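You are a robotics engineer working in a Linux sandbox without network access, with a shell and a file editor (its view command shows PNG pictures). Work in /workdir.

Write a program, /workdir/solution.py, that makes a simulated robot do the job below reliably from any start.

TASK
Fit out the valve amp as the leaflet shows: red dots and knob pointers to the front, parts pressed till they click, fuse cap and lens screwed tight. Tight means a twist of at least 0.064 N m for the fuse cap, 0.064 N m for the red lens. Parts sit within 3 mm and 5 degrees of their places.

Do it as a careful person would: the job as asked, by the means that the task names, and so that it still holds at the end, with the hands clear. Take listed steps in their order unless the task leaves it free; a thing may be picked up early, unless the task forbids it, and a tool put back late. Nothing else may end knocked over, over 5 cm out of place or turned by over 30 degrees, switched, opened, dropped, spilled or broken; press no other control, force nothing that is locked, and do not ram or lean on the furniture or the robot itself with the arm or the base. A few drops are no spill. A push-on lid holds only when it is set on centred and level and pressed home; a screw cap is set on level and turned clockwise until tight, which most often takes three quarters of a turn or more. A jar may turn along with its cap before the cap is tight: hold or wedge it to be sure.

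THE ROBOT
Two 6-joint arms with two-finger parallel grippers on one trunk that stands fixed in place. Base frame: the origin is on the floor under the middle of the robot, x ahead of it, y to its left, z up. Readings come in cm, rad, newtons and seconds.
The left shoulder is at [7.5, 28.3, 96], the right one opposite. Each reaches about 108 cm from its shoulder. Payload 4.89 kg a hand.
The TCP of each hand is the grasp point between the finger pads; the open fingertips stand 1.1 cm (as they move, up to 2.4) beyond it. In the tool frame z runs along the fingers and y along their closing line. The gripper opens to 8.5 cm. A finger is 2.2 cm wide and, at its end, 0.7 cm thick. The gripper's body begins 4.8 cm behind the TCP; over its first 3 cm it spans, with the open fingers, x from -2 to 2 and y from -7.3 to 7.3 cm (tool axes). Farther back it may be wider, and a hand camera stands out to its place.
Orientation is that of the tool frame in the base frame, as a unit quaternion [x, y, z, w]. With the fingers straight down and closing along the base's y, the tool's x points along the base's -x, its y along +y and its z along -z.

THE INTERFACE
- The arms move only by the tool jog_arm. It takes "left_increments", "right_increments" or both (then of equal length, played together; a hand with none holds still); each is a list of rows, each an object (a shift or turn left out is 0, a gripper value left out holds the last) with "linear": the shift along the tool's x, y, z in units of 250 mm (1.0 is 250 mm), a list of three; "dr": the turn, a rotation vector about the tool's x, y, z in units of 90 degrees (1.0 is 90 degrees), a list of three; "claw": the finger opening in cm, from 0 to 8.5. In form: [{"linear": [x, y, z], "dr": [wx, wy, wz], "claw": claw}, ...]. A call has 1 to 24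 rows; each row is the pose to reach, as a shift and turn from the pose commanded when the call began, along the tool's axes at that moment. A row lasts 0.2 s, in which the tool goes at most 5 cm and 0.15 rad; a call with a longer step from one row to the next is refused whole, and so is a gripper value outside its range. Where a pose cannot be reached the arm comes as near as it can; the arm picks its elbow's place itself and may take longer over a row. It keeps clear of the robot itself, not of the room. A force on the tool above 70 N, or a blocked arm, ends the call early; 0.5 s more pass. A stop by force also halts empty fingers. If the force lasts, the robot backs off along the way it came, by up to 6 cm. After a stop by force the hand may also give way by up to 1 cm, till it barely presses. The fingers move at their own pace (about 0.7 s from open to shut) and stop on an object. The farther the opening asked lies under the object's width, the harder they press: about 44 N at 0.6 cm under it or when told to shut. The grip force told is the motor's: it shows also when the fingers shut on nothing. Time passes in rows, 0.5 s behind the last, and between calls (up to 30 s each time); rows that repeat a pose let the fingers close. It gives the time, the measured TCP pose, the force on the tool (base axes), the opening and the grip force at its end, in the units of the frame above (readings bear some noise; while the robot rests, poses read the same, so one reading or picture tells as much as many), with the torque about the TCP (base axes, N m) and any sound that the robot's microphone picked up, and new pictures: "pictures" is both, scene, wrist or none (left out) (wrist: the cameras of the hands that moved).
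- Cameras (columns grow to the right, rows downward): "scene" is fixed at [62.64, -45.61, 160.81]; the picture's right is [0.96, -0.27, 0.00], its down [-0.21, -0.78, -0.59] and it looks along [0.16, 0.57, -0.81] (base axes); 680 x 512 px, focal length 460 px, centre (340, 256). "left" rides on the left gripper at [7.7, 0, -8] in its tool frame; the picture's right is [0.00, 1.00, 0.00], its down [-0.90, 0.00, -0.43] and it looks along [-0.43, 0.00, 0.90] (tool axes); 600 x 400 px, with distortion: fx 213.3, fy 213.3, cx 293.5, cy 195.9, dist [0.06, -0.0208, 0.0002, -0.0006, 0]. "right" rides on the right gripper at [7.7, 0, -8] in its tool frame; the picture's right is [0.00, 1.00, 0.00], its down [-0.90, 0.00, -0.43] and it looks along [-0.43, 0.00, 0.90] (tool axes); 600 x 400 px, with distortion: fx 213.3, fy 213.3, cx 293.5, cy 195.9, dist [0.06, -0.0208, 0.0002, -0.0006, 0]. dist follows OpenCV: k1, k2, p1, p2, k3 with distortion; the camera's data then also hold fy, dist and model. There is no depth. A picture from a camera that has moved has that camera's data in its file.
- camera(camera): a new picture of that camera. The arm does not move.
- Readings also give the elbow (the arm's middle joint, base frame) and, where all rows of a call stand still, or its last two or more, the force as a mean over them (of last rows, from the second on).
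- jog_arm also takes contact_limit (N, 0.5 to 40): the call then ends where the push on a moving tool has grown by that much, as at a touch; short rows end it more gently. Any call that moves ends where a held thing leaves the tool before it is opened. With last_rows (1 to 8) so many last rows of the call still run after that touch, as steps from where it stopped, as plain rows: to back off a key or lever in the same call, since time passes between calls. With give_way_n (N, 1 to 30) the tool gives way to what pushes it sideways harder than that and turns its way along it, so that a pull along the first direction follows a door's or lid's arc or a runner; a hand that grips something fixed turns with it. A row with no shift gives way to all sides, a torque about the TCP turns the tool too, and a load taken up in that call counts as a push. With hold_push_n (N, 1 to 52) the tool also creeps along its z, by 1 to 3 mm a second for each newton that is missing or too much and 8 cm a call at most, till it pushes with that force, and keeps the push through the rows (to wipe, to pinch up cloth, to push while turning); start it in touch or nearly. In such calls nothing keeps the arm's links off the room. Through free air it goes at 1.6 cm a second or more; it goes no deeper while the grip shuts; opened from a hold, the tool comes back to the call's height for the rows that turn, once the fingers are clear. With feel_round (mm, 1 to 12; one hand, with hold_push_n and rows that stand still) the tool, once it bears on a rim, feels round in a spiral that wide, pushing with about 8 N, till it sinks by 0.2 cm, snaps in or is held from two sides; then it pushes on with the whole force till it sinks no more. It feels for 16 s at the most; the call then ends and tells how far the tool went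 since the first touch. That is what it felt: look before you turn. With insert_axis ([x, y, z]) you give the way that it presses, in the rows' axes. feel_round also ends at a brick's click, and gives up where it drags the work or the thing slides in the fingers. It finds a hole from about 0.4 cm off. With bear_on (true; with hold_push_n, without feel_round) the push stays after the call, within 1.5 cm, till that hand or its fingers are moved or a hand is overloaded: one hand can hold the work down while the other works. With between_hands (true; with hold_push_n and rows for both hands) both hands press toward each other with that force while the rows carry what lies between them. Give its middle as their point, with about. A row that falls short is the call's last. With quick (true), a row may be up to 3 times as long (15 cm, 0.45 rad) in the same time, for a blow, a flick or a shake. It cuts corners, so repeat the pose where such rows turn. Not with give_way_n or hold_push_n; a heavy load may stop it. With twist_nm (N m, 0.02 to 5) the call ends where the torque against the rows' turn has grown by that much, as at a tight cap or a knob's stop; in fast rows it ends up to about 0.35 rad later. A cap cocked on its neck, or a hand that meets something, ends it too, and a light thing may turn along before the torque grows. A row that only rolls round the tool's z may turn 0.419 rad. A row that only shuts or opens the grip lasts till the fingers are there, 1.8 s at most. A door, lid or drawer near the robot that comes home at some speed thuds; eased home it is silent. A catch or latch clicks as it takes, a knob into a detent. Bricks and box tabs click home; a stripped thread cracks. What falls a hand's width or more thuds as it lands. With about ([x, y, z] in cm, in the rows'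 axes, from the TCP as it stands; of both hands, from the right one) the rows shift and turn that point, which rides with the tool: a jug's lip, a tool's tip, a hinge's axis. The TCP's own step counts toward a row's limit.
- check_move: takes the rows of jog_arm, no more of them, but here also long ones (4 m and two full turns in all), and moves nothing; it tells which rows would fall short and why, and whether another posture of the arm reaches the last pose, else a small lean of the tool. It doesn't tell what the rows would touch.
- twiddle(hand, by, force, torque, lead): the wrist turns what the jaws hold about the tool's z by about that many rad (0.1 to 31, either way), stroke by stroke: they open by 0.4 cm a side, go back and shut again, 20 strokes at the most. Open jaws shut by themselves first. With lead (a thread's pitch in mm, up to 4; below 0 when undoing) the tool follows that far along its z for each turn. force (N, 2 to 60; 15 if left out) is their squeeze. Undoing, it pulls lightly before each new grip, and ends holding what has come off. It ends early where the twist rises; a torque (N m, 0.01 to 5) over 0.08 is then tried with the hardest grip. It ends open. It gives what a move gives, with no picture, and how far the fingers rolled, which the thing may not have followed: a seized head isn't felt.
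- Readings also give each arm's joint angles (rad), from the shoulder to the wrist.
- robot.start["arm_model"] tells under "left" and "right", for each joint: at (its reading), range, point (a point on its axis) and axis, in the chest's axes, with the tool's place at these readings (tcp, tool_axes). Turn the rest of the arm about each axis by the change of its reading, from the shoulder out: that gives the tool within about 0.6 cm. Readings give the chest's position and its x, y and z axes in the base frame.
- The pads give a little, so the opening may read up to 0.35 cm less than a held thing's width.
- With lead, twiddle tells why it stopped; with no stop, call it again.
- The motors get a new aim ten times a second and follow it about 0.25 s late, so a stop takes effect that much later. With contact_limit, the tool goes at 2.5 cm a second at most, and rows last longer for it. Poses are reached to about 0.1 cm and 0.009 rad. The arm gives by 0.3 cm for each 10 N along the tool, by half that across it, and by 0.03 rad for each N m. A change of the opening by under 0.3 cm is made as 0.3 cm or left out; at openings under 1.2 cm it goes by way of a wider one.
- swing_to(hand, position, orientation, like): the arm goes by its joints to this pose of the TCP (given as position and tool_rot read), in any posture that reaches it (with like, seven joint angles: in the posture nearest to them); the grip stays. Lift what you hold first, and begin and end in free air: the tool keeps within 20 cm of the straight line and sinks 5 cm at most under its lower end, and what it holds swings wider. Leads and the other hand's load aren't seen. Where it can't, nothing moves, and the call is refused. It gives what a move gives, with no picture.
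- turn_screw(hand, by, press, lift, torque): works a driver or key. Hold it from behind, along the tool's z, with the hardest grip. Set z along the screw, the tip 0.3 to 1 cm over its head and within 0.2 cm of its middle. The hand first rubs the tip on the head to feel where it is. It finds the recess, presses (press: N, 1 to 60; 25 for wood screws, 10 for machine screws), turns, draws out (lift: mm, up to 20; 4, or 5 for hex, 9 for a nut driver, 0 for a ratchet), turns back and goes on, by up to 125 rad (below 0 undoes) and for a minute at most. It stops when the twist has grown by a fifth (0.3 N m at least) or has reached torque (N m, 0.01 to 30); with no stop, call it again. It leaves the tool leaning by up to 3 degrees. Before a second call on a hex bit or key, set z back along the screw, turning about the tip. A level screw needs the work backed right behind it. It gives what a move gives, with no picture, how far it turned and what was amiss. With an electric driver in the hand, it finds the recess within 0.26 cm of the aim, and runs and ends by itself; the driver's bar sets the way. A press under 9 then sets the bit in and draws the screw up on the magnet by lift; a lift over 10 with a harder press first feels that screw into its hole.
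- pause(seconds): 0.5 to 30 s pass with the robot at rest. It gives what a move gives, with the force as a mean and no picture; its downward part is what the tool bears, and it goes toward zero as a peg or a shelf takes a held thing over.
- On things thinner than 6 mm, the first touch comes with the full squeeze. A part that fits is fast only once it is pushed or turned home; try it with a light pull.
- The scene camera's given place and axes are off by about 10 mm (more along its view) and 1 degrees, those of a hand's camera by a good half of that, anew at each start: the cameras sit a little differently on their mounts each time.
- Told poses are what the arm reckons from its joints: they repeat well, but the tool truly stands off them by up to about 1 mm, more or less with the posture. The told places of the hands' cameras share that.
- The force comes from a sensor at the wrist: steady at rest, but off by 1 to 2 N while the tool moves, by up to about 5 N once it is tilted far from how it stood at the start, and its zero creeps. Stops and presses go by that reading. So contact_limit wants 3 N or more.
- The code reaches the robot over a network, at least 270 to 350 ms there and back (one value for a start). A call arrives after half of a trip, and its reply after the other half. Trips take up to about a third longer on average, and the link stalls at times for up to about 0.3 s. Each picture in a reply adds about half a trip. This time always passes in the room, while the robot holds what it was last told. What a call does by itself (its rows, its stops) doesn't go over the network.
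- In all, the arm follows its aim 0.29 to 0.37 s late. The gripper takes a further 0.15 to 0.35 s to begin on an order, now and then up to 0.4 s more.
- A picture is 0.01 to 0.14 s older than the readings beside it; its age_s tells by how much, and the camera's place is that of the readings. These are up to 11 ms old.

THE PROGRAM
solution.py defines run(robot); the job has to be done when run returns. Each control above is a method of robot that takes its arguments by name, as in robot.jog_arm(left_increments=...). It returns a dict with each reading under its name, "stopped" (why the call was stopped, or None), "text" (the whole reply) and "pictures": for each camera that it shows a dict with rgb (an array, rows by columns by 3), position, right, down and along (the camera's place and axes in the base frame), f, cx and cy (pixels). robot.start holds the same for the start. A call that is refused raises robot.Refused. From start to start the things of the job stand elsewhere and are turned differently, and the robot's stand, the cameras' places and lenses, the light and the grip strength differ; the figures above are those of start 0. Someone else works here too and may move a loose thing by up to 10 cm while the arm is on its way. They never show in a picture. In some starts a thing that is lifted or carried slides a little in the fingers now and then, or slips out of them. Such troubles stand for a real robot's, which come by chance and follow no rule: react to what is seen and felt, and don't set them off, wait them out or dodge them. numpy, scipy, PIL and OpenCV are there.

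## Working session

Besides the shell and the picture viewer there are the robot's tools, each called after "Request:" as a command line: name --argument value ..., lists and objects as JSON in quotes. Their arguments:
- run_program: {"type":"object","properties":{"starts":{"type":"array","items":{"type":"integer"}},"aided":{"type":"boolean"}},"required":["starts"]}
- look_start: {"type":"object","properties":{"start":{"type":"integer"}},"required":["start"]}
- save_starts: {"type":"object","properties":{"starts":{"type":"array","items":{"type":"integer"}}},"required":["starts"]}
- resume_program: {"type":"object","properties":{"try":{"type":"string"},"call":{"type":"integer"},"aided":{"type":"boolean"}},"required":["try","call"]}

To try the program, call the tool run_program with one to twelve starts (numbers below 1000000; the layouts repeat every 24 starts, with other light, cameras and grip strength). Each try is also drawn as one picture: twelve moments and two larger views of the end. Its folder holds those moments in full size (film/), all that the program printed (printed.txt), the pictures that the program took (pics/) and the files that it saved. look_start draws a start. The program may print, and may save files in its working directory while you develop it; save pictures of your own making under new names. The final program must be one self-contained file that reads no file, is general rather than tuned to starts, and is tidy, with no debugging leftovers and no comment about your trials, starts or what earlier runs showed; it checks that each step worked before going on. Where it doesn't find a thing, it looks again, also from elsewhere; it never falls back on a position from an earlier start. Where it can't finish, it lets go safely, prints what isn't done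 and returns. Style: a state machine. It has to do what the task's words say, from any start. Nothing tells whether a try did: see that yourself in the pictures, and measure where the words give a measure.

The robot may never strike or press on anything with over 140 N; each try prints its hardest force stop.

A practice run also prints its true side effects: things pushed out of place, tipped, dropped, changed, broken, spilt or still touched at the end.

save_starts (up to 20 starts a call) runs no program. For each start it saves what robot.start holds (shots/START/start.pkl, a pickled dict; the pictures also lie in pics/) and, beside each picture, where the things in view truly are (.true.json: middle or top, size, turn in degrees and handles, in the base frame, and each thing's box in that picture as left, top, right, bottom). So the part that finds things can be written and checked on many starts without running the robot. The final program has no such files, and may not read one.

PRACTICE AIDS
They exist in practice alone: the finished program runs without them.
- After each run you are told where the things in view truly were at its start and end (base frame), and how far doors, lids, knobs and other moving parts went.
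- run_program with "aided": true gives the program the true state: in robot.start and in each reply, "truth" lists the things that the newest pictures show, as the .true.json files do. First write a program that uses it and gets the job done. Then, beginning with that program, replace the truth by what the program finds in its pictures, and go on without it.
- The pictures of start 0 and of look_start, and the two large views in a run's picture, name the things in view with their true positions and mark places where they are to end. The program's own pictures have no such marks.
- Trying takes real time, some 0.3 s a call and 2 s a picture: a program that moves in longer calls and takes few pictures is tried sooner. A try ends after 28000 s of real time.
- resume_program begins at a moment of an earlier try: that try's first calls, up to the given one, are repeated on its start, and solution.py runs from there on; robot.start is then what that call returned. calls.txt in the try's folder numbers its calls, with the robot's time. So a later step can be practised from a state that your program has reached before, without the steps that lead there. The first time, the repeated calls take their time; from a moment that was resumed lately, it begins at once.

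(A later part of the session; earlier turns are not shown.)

```bash
cd /workdir && wc -l src/*.py && cat src/g_fitter.py | sed -n 1,480p
```

```text
   274 src/a_geometry.py
   289 src/b_models.py
   414 src/c_vision.py
   348 src/d_bench.py
   250 src/e_motion.py
   216 src/f_planning.py
   582 src/g_fitter.py
  2373 total


# ---------------------------------------------------------------- the job

# A look is a point on the bench, the way from it to the camera (both in the amp's frame) and the distance.
DOT_LOOKS = [((0, 4, 0), (-0.5, 0.1, 1), 24), ((0, 4, 0), (-0.3, 0.55, 1), 20), ((0, 4, 0), (-0.45, -0.35, 1), 20),
             ((0, -2, 0), (-0.2, 0, 1), 18), ((0, 7, 0), (-0.7, 0, 1), 18)]
DOT_ROLLS = (0, -75, 75, 40, -40)
BENCH_LOOKS = [((0, 30, -4), (-0.8, -0.1, 1), 27), ((2, 30, -4), (0, 0, 1), 28), ((2, 44, -5), (-0.1, -0.2, 1), 27),
               ((-4, 44, -5), (-0.6, 0, 1), 27), ((-14, 28, -5), (-0.3, 0, 1), 27),
               ((0, -26, -4), (-0.8, 0.1, 1), 27), ((0, -26, -4), (0, 0, 1), 28), ((12, -26, -5), (-0.3, 0.2, 1), 27),
               ((12, -34, -5), (-0.3, -0.5, 1), 27), ((-6, -40, -5), (-0.3, -0.2, 1), 27)]
SETBACKS_PER_PART, CLEAR_MARK, TIGHT = 14, 0.08, 0.064


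@dataclass
class Strokes:
    """The hand's strokes at a screwed part: from the roll `first` to `last` about the tool's pose `centre`.

    `surplus` adds up by how much the twist was above TIGHT at each small step since the last free stroke."""
    centre: np.ndarray
    first: float
    last: float
    turned: float = 0.0
    surplus: float = 0.0

    def at(self, roll):
        return self.centre @ turn("z", roll)

    def roll(self, tool):
        return heading(axis_of(inverse(self.centre) @ tool, "x"))

    def follow(self, start, tool, force):
        """Count a stroke, and move the centre towards the thread's axis by how the stroke pulled the tool aside."""
        stroke = self.roll(tool) - start
        self.turned += stroke
        if stroke > 30:
            self.surplus = 0.0
            pull = (origin(tool) - origin(self.centre) + 0.01 * force) * [1, 1, 0]
            self.centre = shift(*0.25 * (pull - np.cross(UP, pull) / np.tan(np.radians(stroke / 2)))) @ self.centre


class Fitter:
    """The state machine: each state is a method that does one step, checks it and returns the next state."""

    def __init__(self, robot):
        self.bench = Bench()
        self.rig, self.planner = Rig(robot, self.bench), Planner(self.bench)
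        self.jobs = [(kind, seat) for kind in ORDER for seat in kind.seats]
        self.start_views = [self.rig.view(name, picture) for name, picture in robot.start["pictures"].items()]
        self.views, self.wrong_amps, self.mistaken, self.marks = [], [], [], []
        self.hand = self.part = self.plan = self.last_seen = self.sightings = self.as_gripped = self.strokes = None
        self.setbacks = self.searches = self.moves = 0
        self.amp_found = False

    def run(self):
        state = self.find_amp
        while state:
            try:
                state = state()
            except Setback as setback:
                print(f"{state.__name__}: {setback}")
                self.setbacks, self.moves = self.setbacks + 1, 0
                self.planner.boldness = 0.7 * min(self.setbacks, 5)
                state = self.recover if self.setbacks < SETBACKS_PER_PART else self.give_up

    @property
    def seat(self):
        return self.bench.seat(*self.jobs[0])

    @property
    def held(self):
        """The held part in the base frame."""
        held = self.rig.held[self.hand]
        return replace(held, pose=self.rig.tool(self.hand) @ held.pose)

    def nearest_hand(self, point):
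        return min(self.planner.hands, key=lambda hand: length(point - shoulder(hand)))

    def look_at_bench(self, hand, point, way, distance, roll=0):
        amp = self.bench.amp
        return self.rig.look(hand, place(amp, [point])[0], amp[:3, :3] @ way, distance,
                             axis_of(amp @ turn("z", 180 + roll), "x"))

    # ------------------------------------------------------------ states: finding things

    def find_amp(self):
        """Find the amp, and calibrate both hands' cameras on its red dots."""
        bench, sightings, hands = self.bench, [], []
        bench.amp = guess_amp(self.start_views, self.wrong_amps)
        if bench.amp is None:
            return self.give_up
        for hand in sorted(SIDE, key=lambda hand: length(origin(bench.amp) - shoulder(hand))):
            found, cameras = [], [self.rig.cameras[name] for name in hands + [hand]]
            for (point, way, distance), roll in zip(DOT_LOOKS, DOT_ROLLS):
                view = len(found) < 3 and self.look_at_bench(
                    hand, point, np.multiply(way, [1, SIDE[hand], 1]), distance, roll * SIDE[hand])
                dots, pixels = match_dots(view, bench.amp, bench.solids(), 4.5) if view else ([], [])
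                if len(dots) >= 5:
                    found.append((view, dots, pixels))
                    bench.amp = adjust(bench.amp, sightings + found, cameras)
            if len(found) >= 2:
                sightings, hands = sightings + found, hands + [hand]
        if not hands:
            self.wrong_amps.append(bench.amp)
            self.start_views = [self.rig.view("scene"), *self.start_views]
            raise Setback("the amp is not where it seemed to be")
        self.planner.hands, self.sightings, self.amp_found = hands, sightings, True
        return self.survey

    def survey(self):
        """Look over the whole bench, each time from somewhat different places."""
        bench, views = self.bench, []
        looks = [(self.nearest_hand(place(bench.amp, [point])[0]), point, way, distance)
                 for point, way, distance in BENCH_LOOKS + ([] if self.sightings else DOT_LOOKS[1:4])]
        for hand, point, way, distance in sorted(looks, key=lambda look: look[0] in self.rig.parked):
            other = min(self.searches, 1) * RANDOM.normal(size=(2, 3)) * [1, 1, 0]
            views.append(self.look_at_bench(hand, point + 5 * other[0], way + 0.3 * other[1], distance))
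        self.views, self.last_seen = [view for view in views if view], None
        if self.sightings:
            self.views += [view for view, _, _ in self.sightings]
            self.calibrate()
        if not bench.leaflet:
            bench.find_leaflet(self.views)
        return self.take_stock

    def calibrate(self):
        """Refine the amp's pose and the cameras' places and colours by the first survey's pictures."""
        bench, cameras = self.bench, [self.rig.cameras[hand] for hand in self.planner.hands]
        for reach in (1.8, 0.6):
            sightings = [(view, *match_dots(view, bench.amp, bench.solids(), reach)) for view in self.views]
            bench.amp = adjust(bench.amp, [one for one in sightings if len(one[1]) >= 3], cameras)
            for view in self.views:
                view.relocate()
        for camera in cameras:
            camera.grey = tray_grey([view for view in self.views if view.camera is camera], bench.amp, bench.solids())
        self.sightings = None

    def look_around(self):
        """Look, from several sides, around the place where a part was last seen."""
        middle = place(inverse(self.bench.amp), [self.last_seen])[0] * [1, 1, 0] + [0, 0, FOAM]
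        hand, ways = self.nearest_hand(self.last_seen), outward(np.array([180, 100, 260, 0]) + RANDOM.uniform(-30, 30))
        views = [self.look_at_bench(hand, middle + 3 * way, 0.45 * way + UP, 24) for way in ways]
        self.views = [view for view in views if view]
        return self.take_stock

    def take_stock(self):
        """Find every part that is still to be fitted, and look closely at the doubtful ones."""
        bench, mistakes = self.bench, len(self.mistaken)
        while True:
            doubtful = [part for kind in PLAINEST_FIRST for part in self.gather(kind)]
            if not any(map(bench.missing, ORDER)):
                bench.unseen = None
            mistaken = [part for part in sorted(doubtful, key=lambda part: part.middle[1]) if self.is_mistaken(part)]
            self.mistaken += mistaken
            if not mistaken or len(self.mistaken) > mistakes + 5:
                break
        if not any(map(bench.missing, ORDER)):
            if not bench.backdrop:
                bench.keep_backdrop(self.views)
            self.searches = 0
            return self.choose
        self.searches += 1
        if self.searches == 3:
            self.mistaken, bench.backdrop = [], []
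        can_go_on = any(part.kind is self.jobs[0][0] for part in bench.loose)
        if self.searches <= (3 if can_go_on else 5):
            return self.look_around if self.last_seen is not None and self.searches == 1 else self.survey
        if not can_go_on:
            print(f"can't find a {self.jobs[0][0].name}")
            return self.give_up
        bench.unseen, self.searches = None, 0
        return self.choose

    def gather(self, kind):
        """Note down the missing parts of a kind that the views show. Gives those that need a closer look."""
        bench, found, rival = self.bench, [], 0

        def is_new(part):
            return not any(map(part.overlaps, bench.loose + [other for other in self.mistaken if other.kind is kind]))

        if bench.missing(kind):
            bench.loose += list(filter(is_new, bench.in_holes(kind, self.views)))[:bench.missing(kind)]
        for part in filter(is_new, bench.search(kind, self.views, self.last_seen) if bench.missing(kind) else []):
            if not bench.missing(kind):
                rival = part.merit
                break
            found.append(bench.polish(part, self.views))
            bench.loose.append(found[-1])
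        for view in self.views + [one.view for one in bench.backdrop]:
            view.maps.clear()
        return [part for part in found if part.merit - oddness(kind, part.spot) < max(PLAIN, rival + 0.06)]

    def is_mistaken(self, part):
        with suppress(Setback):
            return not self.examine(self.nearest_hand(part.middle), part)

    def examine(self, hand, part):
        """Take close pictures of a part and fit it anew. Gives the pictures, or none if the part isn't there."""
        kind, bench = part.kind, self.bench
        front = heading(shoulder(hand) - part.middle)
        if part.stance == LYING:
            along = heading(axis_of(part.pose, "z"))
            sides = [along + np.clip(wrap(front - along), -25, 25), front,
                     along + 180 + np.clip(wrap(front - along - 180), -25, 25)]
        else:
            front = heading(-axis_of(bench.amp, "x"))
            sides = [front - 40, front + 40]
        views, found = [], None
        for side in sides + [front - 90, front + 90, front]:
            way = (0.3 if side == front else 0.8) * outward(side) + UP
            views += filter(None, [self.rig.look(hand, part.middle, way, 13 + 0.8 * kind.height)])
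            if len(views) >= len(sides):
                found = bench.best_fit(part, views)
                if found.merit < FAINT or found.lead > 0.05:
                    break
        if not views:
            raise Setback(f"can't get a look at the {kind.name}")
        found = found or bench.best_fit(part, views)
        if found.merit < FAINT:
            bench.loose.remove(part)
            return []
        part.pose, part.spot, part.merit, part.marked = found.pose, found.spot, found.merit, False
        return views

    def read_mark(self, hand, part, views):
        """Find the dot or pointer of a standing part, going round it; if it doesn't show, it's on the far side."""
        front = heading(-axis_of(self.bench.amp, "x"))
        for side in (0, 100, -100, 160, -160, None):
            degrees, clarity = find_mark(part.kind, part.pose, self.bench.evidence(views, part))
            if clarity > (0.3 if part.kind is KNOB else 0.18) or side is None:
                break
            views += filter(None, [self.rig.look(hand, part.middle, outward(front + side) + UP, 16)])
        part.marked = clarity > CLEAR_MARK
        if not part.marked:
            degrees = heading(-unit(place(inverse(part.pose), [view.eye for view in views])).sum(0))
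        part.pose = part.pose @ turn("z", degrees)

    # ------------------------------------------------------------ states: moving a part

    def choose(self):
        """Choose a part of the kind that is next: one that is in the seat's way, else the easiest to pick up."""
        if not self.jobs:
            return self.finish
        parts = [part for part in self.bench.loose if part.kind is self.jobs[0][0]]
        if not parts:
            return self.survey
        parts = [part for part in parts if clearance(part.balls, [self.seat.solid]) < 0.5] or parts
        strains = {part: self.planner.strains(part, part) for part in parts}
        if self.part not in parts or self.setbacks:
            self.part = min(parts, key=lambda part: strains[part].min())
        direct = strains[self.part].min(2) + np.minimum(self.planner.at_seat(self.seat, self.part).min(2), 6)
        self.hand = self.planner.hands[direct.min(1).argmin()] if np.isfinite(direct.min()) else self.nearest_hand(
            self.part.middle)
        return self.inspect

    def inspect(self):
        """Look closely at the part and at what lies around it, and plan its move."""
        part = self.part
        if part.misses >= (3 if part.merit < PLAIN else 5):
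            self.mistaken.append(part)
            self.lose(part)
            return self.survey
        views = self.examine(self.hand, part)
        if not views:
            return self.lose(part)
        for other in self.bench.vanished(views):
            if other is not part and not self.examine(self.hand, other):
                return self.lose(other)
        if part.kind.mark and part.stance in (UPRIGHT, IN_HOLE):
            self.read_mark(self.hand, part, views)
        self.plan = self.planner.plan(part, self.seat)
        if np.isinf(self.plan.cost) or (part.misses % 3 == 2 and part.stance == LYING):
            self.plan = min(self.plan, self.planner.rescue(part), key=lambda plan: plan.cost)
        self.moves += 1
        if np.isinf(self.plan.cost) or self.moves > 8:
            part.misses += 1
            raise Setback(f"no way to move the {part.kind.name}")
        self.hand, self.views = self.plan.hand, views
        return self.pick

    def lose(self, part):
        """A part is not where it was: look for it."""
        print(f"the {part.kind.name} is no longer where it was")
        self.bench.loose = [other for other in self.bench.loose if other is not part]
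        self.bench.unseen = FALLEN_CAGE_ZONE if part.kind is CAGE else CLUTTER_ZONE
        self.last_seen, self.searches = part.middle, 0
        return self.look_around

    def pick(self):
        rig, hand, part, plan = self.rig, self.hand, self.part, self.plan
        tool = part.pose @ plan.grasp
        opening = self.planner.opening(plan.width, tool, part)
        part.misses += 1
        rig.travel(hand, tool @ shift(z=-BACK_OFF), opening)
        evidence = self.bench.evidence([rig.still_view(hand)], part)
        in_sight = evidence[0].shows(part.balls[:, :3]).mean() > 0.5
        if in_sight and part.misses == 1 and judge(part.kind, part.pose[None], evidence, 1.5)[0] < 0.05:
            raise Setback(f"the {part.kind.name} does not show at its place")
        reply = rig.slide(hand, tool, 0.5, contact_limit=7)
        short = length(origin(rig.tool(hand)) - origin(tool))
        if short < 0.35:
            if not reply["stopped"]:
                rig.settle(hand, tool)
            rig.grip(hand, max(plan.width - 0.8, 0))
            if self.holds_firmly():
                return self.lift
            rig.grip(hand, opening)
        rig.slide(hand, tool @ shift(z=-BACK_OFF))
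        raise Setback(f"missed the {part.kind.name}" if short < 0.35 else f"touched something at the {part.kind.name}")

    def lift(self):
        rig, hand, part = self.rig, self.hand, self.part
        rise = self.bench.rise(part, part)
        self.bench.loose.remove(part)
        rig.held[hand] = replace(part, pose=inverse(self.plan.grasp))
        self.as_gripped, self.marks = (rig.held[hand].pose, rig.view(hand)), []
        rig.slide(hand, shift(z=rise) @ rig.tool(hand), 0.8)
        if rig.pinches(hand) and not self.holds_firmly():
            return self.put_back
        self.check_hold()
        return self.carry

    def put_back(self):
        """The lifted part hangs by the fingertips: set it down where it came from."""
        print(f"the {self.part.kind.name} is about to slip out")
        self.plan.target = self.part
        self.rig.lower(self.hand, self.height_over_target())
        return self.set_down

    def holds_firmly(self):
        gap = self.rig.readings[self.hand + "_finger_gap"]
        return 0.96 * self.plan.width - 0.3 < gap < 1.04 * self.plan.width + 0.4

    def check_hold(self):
        if not self.holds_firmly():
            raise Setback(f"the {self.held.kind.name} has slipped")

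    def above_target(self):
        """The tool's pose that holds the part over its target."""
        target = self.plan.target
        return shift(z=self.bench.rise(target)) @ target.pose @ inverse(self.rig.held[self.hand].pose)

    def carry(self):
        self.rig.travel(self.hand, self.above_target())
        self.check_hold()
        return self.line_up

    def line_up(self):
        """See how the part sits in the fingers and where the amp is, and correct for both."""
        rig, hand, target = self.rig, self.hand, self.plan.target
        view = rig.still_view(hand)
        self.follow_slip(view)
        if target.spot is None and target.kind.mark:
            self.follow_mark(view)
        dots, pixels = match_dots(view, self.bench.amp, self.bench.solids() + [self.held.solid], 1.2)
        if len(dots) >= 3:
            amp = adjust(self.bench.amp, [(view, dots, pixels)])
            if length(place(amp, dots) - place(self.bench.amp, dots)).mean() > 0.15:
                target.pose, self.bench.amp = amp @ inverse(self.bench.amp) @ target.pose, amp
        tool = target.pose @ inverse(rig.held[hand].pose)
        strain = self.planner.strain(hand, self.plan.width + 0.5, tool[None], self.bench.rise(target),
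                                     self.bench.obstacles(), -0.1)
        if np.isinf(strain[0]):
            raise Setback(f"the {target.kind.name} does not sit right in the fingers")
        rig.slide(hand, self.above_target())
        rig.settle(hand, self.above_target())
        return self.enter

    def follow_slip(self, view):
        held = self.rig.held[self.hand]
        pose = None if held.kind in FEATURELESS else find_slip(held.kind, *self.as_gripped, view)
        if pose is not None:
            print(f"the {held.kind.name} has slid in the fingers")
            held.pose = pose

    def follow_mark(self, view):
        """Measure where the held part's mark points, and weigh that against what was measured before."""
        held, in_hand = self.held, self.rig.held[self.hand]
        centred = shift(*0.7 * centre_line(view, held)) @ held.pose
        degrees, clarity = find_mark(held.kind, centred, [Evidence(view, [])])
        if clarity < CLEAR_MARK or abs(degrees) > 20:
            raise Setback(f"the mark on the {held.kind.name} does not show at its place")
        so_far = heading(axis_of(inverse(self.as_gripped[0]) @ in_hand.pose, "x"))
        self.marks = [first for first in self.marks[:1] if abs(first - so_far - degrees) < 4] + [so_far + degrees]
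        off = np.mean(self.marks)
        in_hand.pose = in_hand.pose @ turn("z", off - np.clip(0.6 * off, -held.kind.haze, held.kind.haze) - so_far)

    def height_over_target(self):
        return self.held.pose[2, 3] - self.plan.target.pose[2, 3]

    def felt_at(self, height):
        """The part is felt to be this high over its target: it has slid in the fingers by the difference."""
        pose = shift(z=height - self.height_over_target()) @ self.held.pose
        self.rig.held[self.hand].pose = inverse(self.rig.tool(self.hand)) @ pose

    def enter(self):
        """Lower the part onto its target, feeling for the way in where it catches."""
        rig, hand, target = self.rig, self.hand, self.plan.target
        kind, to_seat = target.kind, target.spot is None
        flat = not to_seat and target.stance != IN_HOLE
        near_enough = kind.lead_in if to_seat else min(1 + 0.3 * self.setbacks, 2.2) if flat else 0.55
        rig.clicked, free = False, rig.force(hand)
        if not rig.lower(hand, self.height_over_target() + 1.8)["stopped"]:
            raise Setback(f"the {kind.name} meets nothing at its place")
        self.check_hold()
        if to_seat and self.height_over_target() > 0.3:
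            rig.press(hand, 11, self.height_over_target())
        if self.height_over_target() < -0.25:
            self.felt_at(0)
        elif self.height_over_target() > near_enough and not rig.clicked and not flat:
            if kind is not SHIELD and self.height_over_target() < 2.2 and rig.is_hemmed_in(hand):
                self.felt_at(near_enough / 2)
            elif rig.feel_round(hand, 2 if to_seat and kind is CAPACITOR else 4):
                rig.lower(hand, self.height_over_target() + 0.5)
            rig.give_way(hand, free)
        if self.height_over_target() > near_enough and not rig.clicked:
            raise Setback(f"the {kind.name} catches on something")
        if self.height_over_target() < -1:
            raise Setback(f"the {kind.name} goes past its place")
        if not to_seat:
            return self.set_down
        return self.start_thread if kind in SCREWED else self.release if kind is FUSE else self.press_home

    def square_up(self):
        """Turn the part, where it stands in its seat, till its mark is straight to the front."""
        rig, hand = self.rig, self.hand
        for _ in range(3 if self.held.kind.mark and not rig.clicked else 0):
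            self.follow_mark(rig.still_view(hand))
            askew = wrap(heading(axis_of(self.plan.target.pose, "x")) - heading(axis_of(self.held.pose, "x")))
            if abs(askew) < 1:
                break
            axis = shift(*origin(self.held.pose))
            rig.slide(hand, axis @ turn("z", askew) @ inverse(axis) @ rig.tool(hand))

    def set_down(self):
        self.part = replace(self.plan.target, merit=PLAIN, misses=0)
        self.let_go()
        self.bench.loose.append(self.part)
        return self.choose

    def let_go(self):
        rig, hand = self.rig, self.hand
        rig.grip(hand, self.planner.opening(self.plan.width, rig.tool(hand)))
        rig.held[hand] = None
        rig.slide(hand, rig.tool(hand) @ shift(z=-BACK_OFF), 0.8)

    def press_home(self):
        """Press the part till it clicks."""
        self.square_up()
        height = self.height_over_target()
        self.rig.press(self.hand, 55, height + 0.4)
        if self.rig.clicked:
            return self.release
        self.felt_at(height)
        with suppress(Setback):
            self.square_up()
        return self.press_on_top

    def press_on_top(self):
        """The fingers slide on the part before it clicks: press on its top with their tips."""
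        rig, hand, seat = self.rig, self.hand, self.seat
        held, holding = rig.held[hand], rig.tool(hand)
        opening = self.planner.opening(self.plan.width, holding)
        self.let_go()
        tips = pose_of(holding[:3, :3], origin(seat.pose) + (seat.kind.height + 2) * UP) @ shift(z=0.2 - fingertip(0))
        back = rig.tool(hand)
        rig.slide(hand, shift(z=max(tips[2, 3] - back[2, 3], 0) + 1) @ back)
        rig.slide(hand, tips)
        rig.grip(hand, 0)
        touched = rig.lower(hand, 3)["stopped"]
        if touched and clearance(place_balls(rig.tool(hand), gripper_balls(0)), [seat.solid]) < seat.kind.lead_in:
            rig.press(hand, 58, 1)
        rig.slide(hand, tips)
        if rig.clicked:
            return self.count_fitted
        rig.grip(hand, opening)
        rig.slide(hand, back)
        rig.slide(hand, holding, 0.5, contact_limit=7)
        rig.grip(hand, max(self.plan.width - 0.8, 0))
```

```bash
cd /workdir && sed -n 480,1000p src/g_fitter.py
```

```text
        rig.grip(hand, max(self.plan.width - 0.8, 0))
        rig.held[hand] = replace(held, pose=inverse(rig.tool(hand)) @ seat.pose)
        raise Setback(f"the {seat.kind.name} does not click home")

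    def start_thread(self):
        """Find out how far the hand can roll about the part, among its neighbours."""
        centre = self.rig.tool(self.hand)
        self.strokes = Strokes(centre, *self.planner.free_rolls(self.hand, centre, self.plan.width + 0.9))
        if self.strokes.last - self.strokes.first < 15:
            raise Setback(f"no room to turn the {self.held.kind.name}")
        return self.screw

    def screw(self):
        """Turn the part clockwise by a stroke, and take a new grip."""
        rig, hand, strokes = self.rig, self.hand, self.strokes
        start = strokes.roll(rig.tool(hand))
        stopped = rig.slide(hand, strokes.at(strokes.last), twist_nm=0.06)["stopped"]
        strokes.follow(start, rig.tool(hand), rig.force(hand))
        self.regrip(strokes.first)
        if strokes.turned > 6 * 360:
            raise Setback(f"the {self.held.kind.name} does not get tight")
        return self.tighten if stopped else self.screw

    def regrip(self, roll):
        rig, hand = self.rig, self.hand
        rig.grip(hand, self.plan.width + 0.9)
        rig.slide(hand, self.strokes.at(roll))
        rig.grip(hand, self.plan.width - 0.8)
        self.check_hold()

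    def tighten(self):
        """Turn on, little by little, till the part has borne well over the twist that makes it tight."""
        rig, hand, strokes = self.rig, self.hand, self.strokes
        rig.grip(hand, self.plan.width + 0.9)
        zero = np.mean([rig.twist(hand) for _ in range(4)])
        rig.grip(hand, self.plan.width - 0.8)
        for _ in range(10):
            rig.jog(hand, rig.tool(hand) @ turn("z", [0.5, 1, 1.5]))
            strokes.turned += 1.5
            strokes.surplus += max(rig.twist(hand) - zero - TIGHT, 0)
            if strokes.surplus > 4 * TIGHT:
                return self.release if strokes.turned > 240 else self.unscrew
        return self.screw

    def unscrew(self):
        """The part got tight too early, so it sits cocked: turn it back off its thread."""
        strokes = self.strokes
        for _ in range(int((strokes.turned + 120) / (strokes.last - strokes.first)) + 1):
            self.regrip(strokes.last)
            self.rig.slide(self.hand, strokes.at(strokes.first))
        raise Setback(f"the {self.held.kind.name} sat cocked on its thread")

    def release(self):
        self.let_go()
        return self.count_fitted

    def count_fitted(self):
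        kind, seat = self.jobs.pop(0)
        print(f"{kind.name} fitted")
        self.bench.fitted.append(Part(kind, inverse(self.bench.amp) @ self.bench.seat(kind, seat).pose))
        self.setbacks = self.moves = self.planner.boldness = 0
        return self.choose

    # ------------------------------------------------------------ states: setbacks and the end

    def recover(self):
        """After a setback: put aside what is held, or look for what was dropped, and start the part anew."""
        rig, hand = self.rig, self.hand
        if not self.amp_found:
            return self.find_amp
        if not (hand and rig.held[hand]):
            return self.survey if self.bench.unseen else self.choose
        held = self.held
        rig.slide(hand, shift(z=self.bench.rise(held)) @ rig.tool(hand), 0.8)
        if not rig.pinches(hand):
            rig.held[hand] = None
            return self.lose(held)
        self.follow_slip(rig.still_view(hand))
        rather = UPRIGHT if self.plan.target.spot is None and self.holds_firmly() else LYING
        width = self.plan.width if self.holds_firmly() else rig.gap(hand)
        plan = self.planner.put_aside(hand, rig.held[hand], width, rather=rather)
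        if np.isinf(plan.cost):
            raise Setback(f"no place to put down the {held.kind.name}")
        self.plan = plan
        return self.carry

    def give_up(self):
        print("not done:", ", ".join(kind.name for kind, _ in self.jobs))
        self.jobs = []
        if self.hand and self.rig.held[self.hand]:
            with suppress(Setback):
                self.rig.lower(self.hand, self.held.middle[2] - PLATE_HEIGHT - TABLE)
                self.let_go()
        return self.finish

    def finish(self):
        for hand in sorted(SIDE, key=lambda hand: hand != self.hand) if self.bench.amp is not None else ():
            with suppress(Setback):
                self.rig.park(hand)


def run(robot):
    Fitter(robot).run()
```

```bash
cd /workdir && cat src/e_motion.py
```

```text
# ---------------------------------------------------------------- moving the arms

class Setback(Exception):
    """A step did not work; the state machine decides how to go on."""


class Rig:
    """The robot with its newest readings, and what each hand holds."""

    def __init__(self, robot, bench):
        self.robot, self.bench, self.readings = robot, bench, dict(robot.start)
        self.cameras = {name: Camera() for name in ("scene", *SIDE)}
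        self.held, self.parked, self.clicked = dict.fromkeys(SIDE), set(), False

    def tool(self, hand):
        rotation = Rotation.from_quat(self.readings[hand + "_tool_rot"]).as_matrix()
        return self.cameras[hand].arm_offset @ pose_of(rotation, self.readings[hand + "_position"])

    def gap(self, hand):
        return round(float(np.clip(self.readings[hand + "_finger_gap"], 0, WIDE_OPEN)), 1)

    def force(self, hand):
        return np.array(self.readings[hand + "_wrist_force"])

    def pinches(self, hand):
        """Whether the fingers press on something between them."""
        return self.readings[hand + "_grip_force"] > 3 and self.gap(hand) > 0.15

    def call(self, control, **arguments):
        try:
            reply = getattr(self.robot, control)(**arguments)
        except self.robot.Refused as refusal:
            raise Setback(f"{control} was refused: {refusal}")
        self.readings.update(reply)
        self.clicked |= "snap" in str(reply.get("heard"))
        return reply

    def view(self, name, picture=None):
        picture = picture or self.call("camera", camera=name)["pictures"][name]
        screens = [solid.moved(self.tool(hand)) for hand in SIDE for solid in gripper_solids(self.gap(hand))]
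        return View(picture, self.cameras[name], screens, self.tool(name) if name in SIDE else None)

    def jog(self, hand, poses, claw=None, **options):
        """Go through these tool poses, a row each, till a call is stopped."""
        for first in range(0, len(poses), 24):
            steps = inverse(self.tool(hand)) @ poses[first:first + 24]
            turns = Rotation.from_matrix(steps[:, :3, :3]).as_rotvec()
            rows = [{"linear": (origin(step) / 25).tolist(), "dr": (by / (np.pi / 2)).tolist()}
                    for step, by in zip(steps, turns)]
            if claw is not None:
                rows = [dict(row, claw=float(claw)) for row in rows]
            reply = self.call("jog_arm", **{hand + "_increments": rows}, **options)
            if reply["stopped"]:
                break
        return reply

    def grip(self, hand, claw):
        return self.call("jog_arm", **{hand + "_increments": [{"claw": float(claw)}]})

    def follow(self, hand, path, step, claw=None, **options):
        """Follow a finely drawn path, easing in and out, at `step` cm a row."""
        change = inverse(path[:-1]) @ path[1:]
        turns = Rotation.from_matrix(change[:, :3, :3]).magnitude()
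        progress = np.r_[0, np.cumsum(np.maximum(length(origin(change)) / step, turns / 0.125))]
        total = progress[-1]
        rows = int(total + 1.5) + 1
        pace = np.minimum(np.minimum(np.arange(1, rows + 1), np.arange(rows, 0, -1)), 2)
        at = np.interp(np.cumsum(pace) / pace.sum() * total, progress, np.arange(len(path)))
        below = np.minimum(at.astype(int), len(change) - 1)
        poses = path[below] @ part_way(change[below], at - below)
        return self.jog(hand, poses, claw, **options)

    def slide(self, hand, goal, step=1.0, claw=None, **options):
        """Go straight to the goal."""
        start = self.tool(hand)
        return self.follow(hand, start @ part_way(inverse(start) @ goal, np.linspace(0, 1, 9)), step, claw, **options)

    def settle(self, hand, goal):
        for _ in range(2):
            miss = inverse(self.tool(hand)) @ goal
            if length(origin(miss)) < 0.04 and Rotation.from_matrix(miss[:3, :3]).magnitude() < 0.004:
                return
            self.slide(hand, goal)

    def balls(self, hand, gap=None):
        """Balls that cover the gripper and what it holds, in the tool's frame."""
        balls, held = gripper_balls(self.gap(hand) if gap is None else gap), self.held[hand]
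        return np.concatenate([balls, place_balls(held.pose, held.kind.balls)]) if held else balls

    def body(self, hand):
        """Balls that cover a whole arm where it is now."""
        tool = self.tool(hand)
        return np.concatenate([place_balls(tool, self.balls(hand)), arm_at(hand, posture_for(hand, tool)[0])[1]])

    def route(self, hand, goal, claw=None):
        """The shortest of a family of arches to the goal that keeps clear of everything."""
        start, end = posture_for(hand, np.array([self.tool(hand), goal]))[0]
        balls = self.balls(hand) if claw is None else np.concatenate([self.balls(hand), gripper_balls(claw)])
        groups, other = [self.bench.solids(), *[[guard] for guard in self.bench.guards()]], self.body(OTHER[hand])
        t = np.linspace(0, 1, 41)[:, None]
        blend = t ** 3 * (10 - 15 * t + 6 * t * t)
        nearest, limit = min(NEAREST, start[1]), max(REACH - 1.5, length(start[1:3]), length(end[1:3]))
        best = (-np.inf, None)
        arches = sorted(product((0, 3, 6, 10, 15, 21, 28), (0, 6, 14, 24)), key=lambda arch: arch[0] + 1.5 * arch[1])
        for lift, back in arches if self.bench.unseen else [(None, 0), *arches]:
            postures = start + blend * (end - start)
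            if lift is not None:
                top = max(start[2], end[2]) + lift
                postures[:, 2] += (1 - t[:, 0] ** 5 - (1 - t[:, 0]) ** 5) * (top - postures[:, 2])
                postures[:, 1] -= back * np.sin(np.pi * t[:, 0]) ** 2
            postures[:, 1] = np.clip(postures[:, 1], nearest, np.sqrt(limit ** 2 - postures[:, 2] ** 2))
            path, arm = arm_at(hand, postures)
            moving = np.concatenate([place_balls(path, balls), arm], 1)
            room = np.array([gap_between(moving, other) - 1, *[clearance(moving, solids) for solids in groups]])
            gone = np.r_[0, np.cumsum(length(np.diff(origin(path), axis=0)))]
            wanted = np.minimum(room[:, :1] + 0.2 * gone, room[:, -1:] + 0.2 * (gone[-1] - gone)) - 0.15
            best = max(best, ((room - np.minimum(wanted, 2.2)).min(), path), key=lambda option: option[0])
            if best[0] >= 0:
                break
        if best[0] < -0.7:
            raise Setback(f"no clear way for the {hand} arm")
        return np.concatenate([[self.tool(hand)], best[1][1:]])

    def travel(self, hand, goal, claw=None):
        """Go to the goal through free air, with the other arm out of the way."""
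        self.park(OTHER[hand])
        self.parked.discard(hand)
        self.fly(hand, goal, claw)

    def fly(self, hand, goal, claw=None):
        cramped = claw and clearance(place_balls(self.tool(hand), gripper_balls(claw)), self.bench.obstacles()) < 1
        path = self.route(hand, goal, None if cramped else claw)
        reply = self.follow(hand, path, 2.6 if self.held[hand] else 4.0, None if cramped else claw)
        if reply["stopped"] or length(origin(self.tool(hand)) - origin(goal)) > 1.5:
            raise Setback(f"the {hand} arm did not get through: {reply['stopped']}")
        if cramped:
            self.grip(hand, claw)

    def park(self, hand):
        """Draw the arm back, out of the other's way."""
        if hand in self.parked:
            return
        middle = heading(origin(self.bench.amp) - shoulder(hand))
        swing, far, high = grid(np.arange(-10, 61, 10), (42, 50), (104, 112))
        tools = (shift(*shoulder(hand)[:2], high) @ turn("z", middle + SIDE[hand] * swing) @ shift(far)
                 @ turn("z", 180) @ POINTING_DOWN)
        posture, slack = posture_for(hand, tools)
        moving = np.concatenate([place_balls(tools, self.balls(hand)), arm_at(hand, posture)[1]], 1)
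        room = clearance(moving, self.bench.obstacles(), cap=5)
        merits = 10 * room + np.minimum(slack, 5) - 0.2 * np.abs(swing - 50) - 0.1 * (far + high)
        self.fly(hand, tools[merits.argmax()])
        self.parked.add(hand)

    def viewpoints(self, hand, target, toward, distance, roll=None):
        """Tool poses, best first, whose camera sees the target from about `toward` and `distance`."""
        count = 2500
        spread = RANDOM.uniform(0, 1, (count, 1)) ** 2
        ways = unit(unit(toward) + 0.7 * spread * RANDOM.normal(size=(count, 3)))
        far = distance * (1 + 1.2 * spread[:, 0] * RANDOM.uniform(0, 1, count))
        sight = turn("y", -RANDOM.uniform(12, 28, count)) @ turn("x", RANDOM.uniform(-10, 10, count))
        tools = aimed(target + ways * far[:, None], -ways, RANDOM.normal(size=(count, 3)))
        tools = tools @ inverse(sight) @ shift(*-CAMERA_IN_TOOL)
        posture, slack = posture_for(hand, tools)
        now = posture_for(hand, self.tool(hand))[0]
        cost = (angle(ways, toward) / 12 + 5 * np.log(far / distance) + angle(axis_of(tools, "z"), -UP) / 50
                + 0.5 * np.abs(posture - now)[:, 3:].sum(1))
        if roll is not None:
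            cost += angle(axis_of(tools, "x")[:, :2], roll[:2]) / 20
        solids, other = self.bench.obstacles(), self.body(OTHER[hand])
        for solid in self.bench.solids():
            cost += 4 * (solid.depth(target, ways.astype(np.float32)) < far)
        reached = np.flatnonzero(slack > 1.5)
        for these in np.array_split(reached[np.argsort(cost[reached])], 5):
            moving = np.concatenate([place_balls(tools[these], self.balls(hand, WIDE_OPEN)),
                                     arm_at(hand, posture[these])[1]], 1)
            high = (moving[..., 2] - moving[..., 3]).min(1) > PLATE_HEIGHT + TABLE + 7
            yield from tools[these[high & (clearance(moving, solids) > 1.5) & (gap_between(moving, other) > 3)]]

    def look(self, hand, target, toward, distance, roll=None):
        """A picture of the target, or None if the hand can't get one."""
        self.park(OTHER[hand])
        for tool in islice(self.viewpoints(hand, target, toward, distance, roll), 4):
            try:
                self.route(hand, tool, WIDE_OPEN)
            except Setback:
                continue
            self.travel(hand, tool, WIDE_OPEN)
            return self.still_view(hand)

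    def still_view(self, hand):
        self.call("jog_arm", **{hand + "_increments": [{}]})
        return self.view(hand)

    def lower(self, hand, depth):
        """Go straight down till something is touched, or by this depth."""
        return self.slide(hand, shift(z=-depth) @ self.tool(hand), 0.5, contact_limit=4.5)

    def feel_round(self, hand, millimetres):
        """Feel round for the hole under a light push; tells whether the part sank into it."""
        down = -UP @ self.tool(hand)[:3, :3]
        slant = {"insert_axis": down.tolist()} if down[2] < 0.995 else {}
        rows = {hand + "_increments": [{}] * 8}
        return self.call("jog_arm", **rows, hold_push_n=8, feel_round=millimetres, **slant)["stopped"]

    def give_way(self, hand, free):
        """Go along with a push from the side till the force is about what it was in free air."""
        for _ in range(4):
            aside = (self.force(hand) - free) * [1, 1, 0]
            if length(aside) > 3:
                self.nudge(hand, 0.02 * aside)

    def nudge(self, hand, way):
        """Move the arm's aim by this vector, whether or not the tool can follow."""
        way = way @ self.tool(hand)[:3, :3] / 25
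        rows = [{"linear": (way * min(row / 3, 1)).tolist()} for row in range(1, 6)]
        return self.call("jog_arm", **{hand + "_increments": rows})

    def press(self, hand, force, travel):
        """Press harder and harder till it clicks, the fingers slide, or it has gone this far or hard; then ease off."""
        start, depth, last = origin(self.tool(hand)), 0.0, 0.0
        while not self.clicked and depth < 5 and start[2] - self.tool(hand)[2, 3] < travel:
            now = self.force(hand)[2]
            if now > force - 2 or (self.held[hand] and 20 < now < last + 2):
                break
            step, last = float(np.clip(0.04 * (force - now), 0.1, 0.35)), now
            if self.nudge(hand, -step * UP)["stopped"]:
                return
            depth += step
        self.nudge(hand, origin(self.tool(hand)) - (start - depth * UP))

    def twist(self, hand):
        """The torque against a clockwise turn, as a mean of the last reading and a new one."""
        last = self.readings[hand + "_moment"][2]
        return (last + self.call("pause", seconds=0.5)[hand + "_moment"][2]) / 2

    def is_hemmed_in(self, hand):
        """Whether the held part, lifted a little, meets a wall on either side."""
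        across, pushes = axis_of(self.tool(hand), "y"), []
        for way in (0.2 * UP, 0.35 * across, -0.7 * across, 0.35 * across - 0.2 * UP):
            self.nudge(hand, way)
            pushes.append(dot(self.force(hand), across))
        return min(pushes[0] - pushes[1], pushes[2] - pushes[0]) > 2


def part_way(step, share):
    """A share of a step: its shift along a straight line, its turn about a fixed axis."""
    turns = Rotation.from_matrix(step[..., :3, :3]).as_rotvec()
    return pose_of(spin(turns * share[:, None])[:, :3, :3], origin(step) * share[:, None])
```

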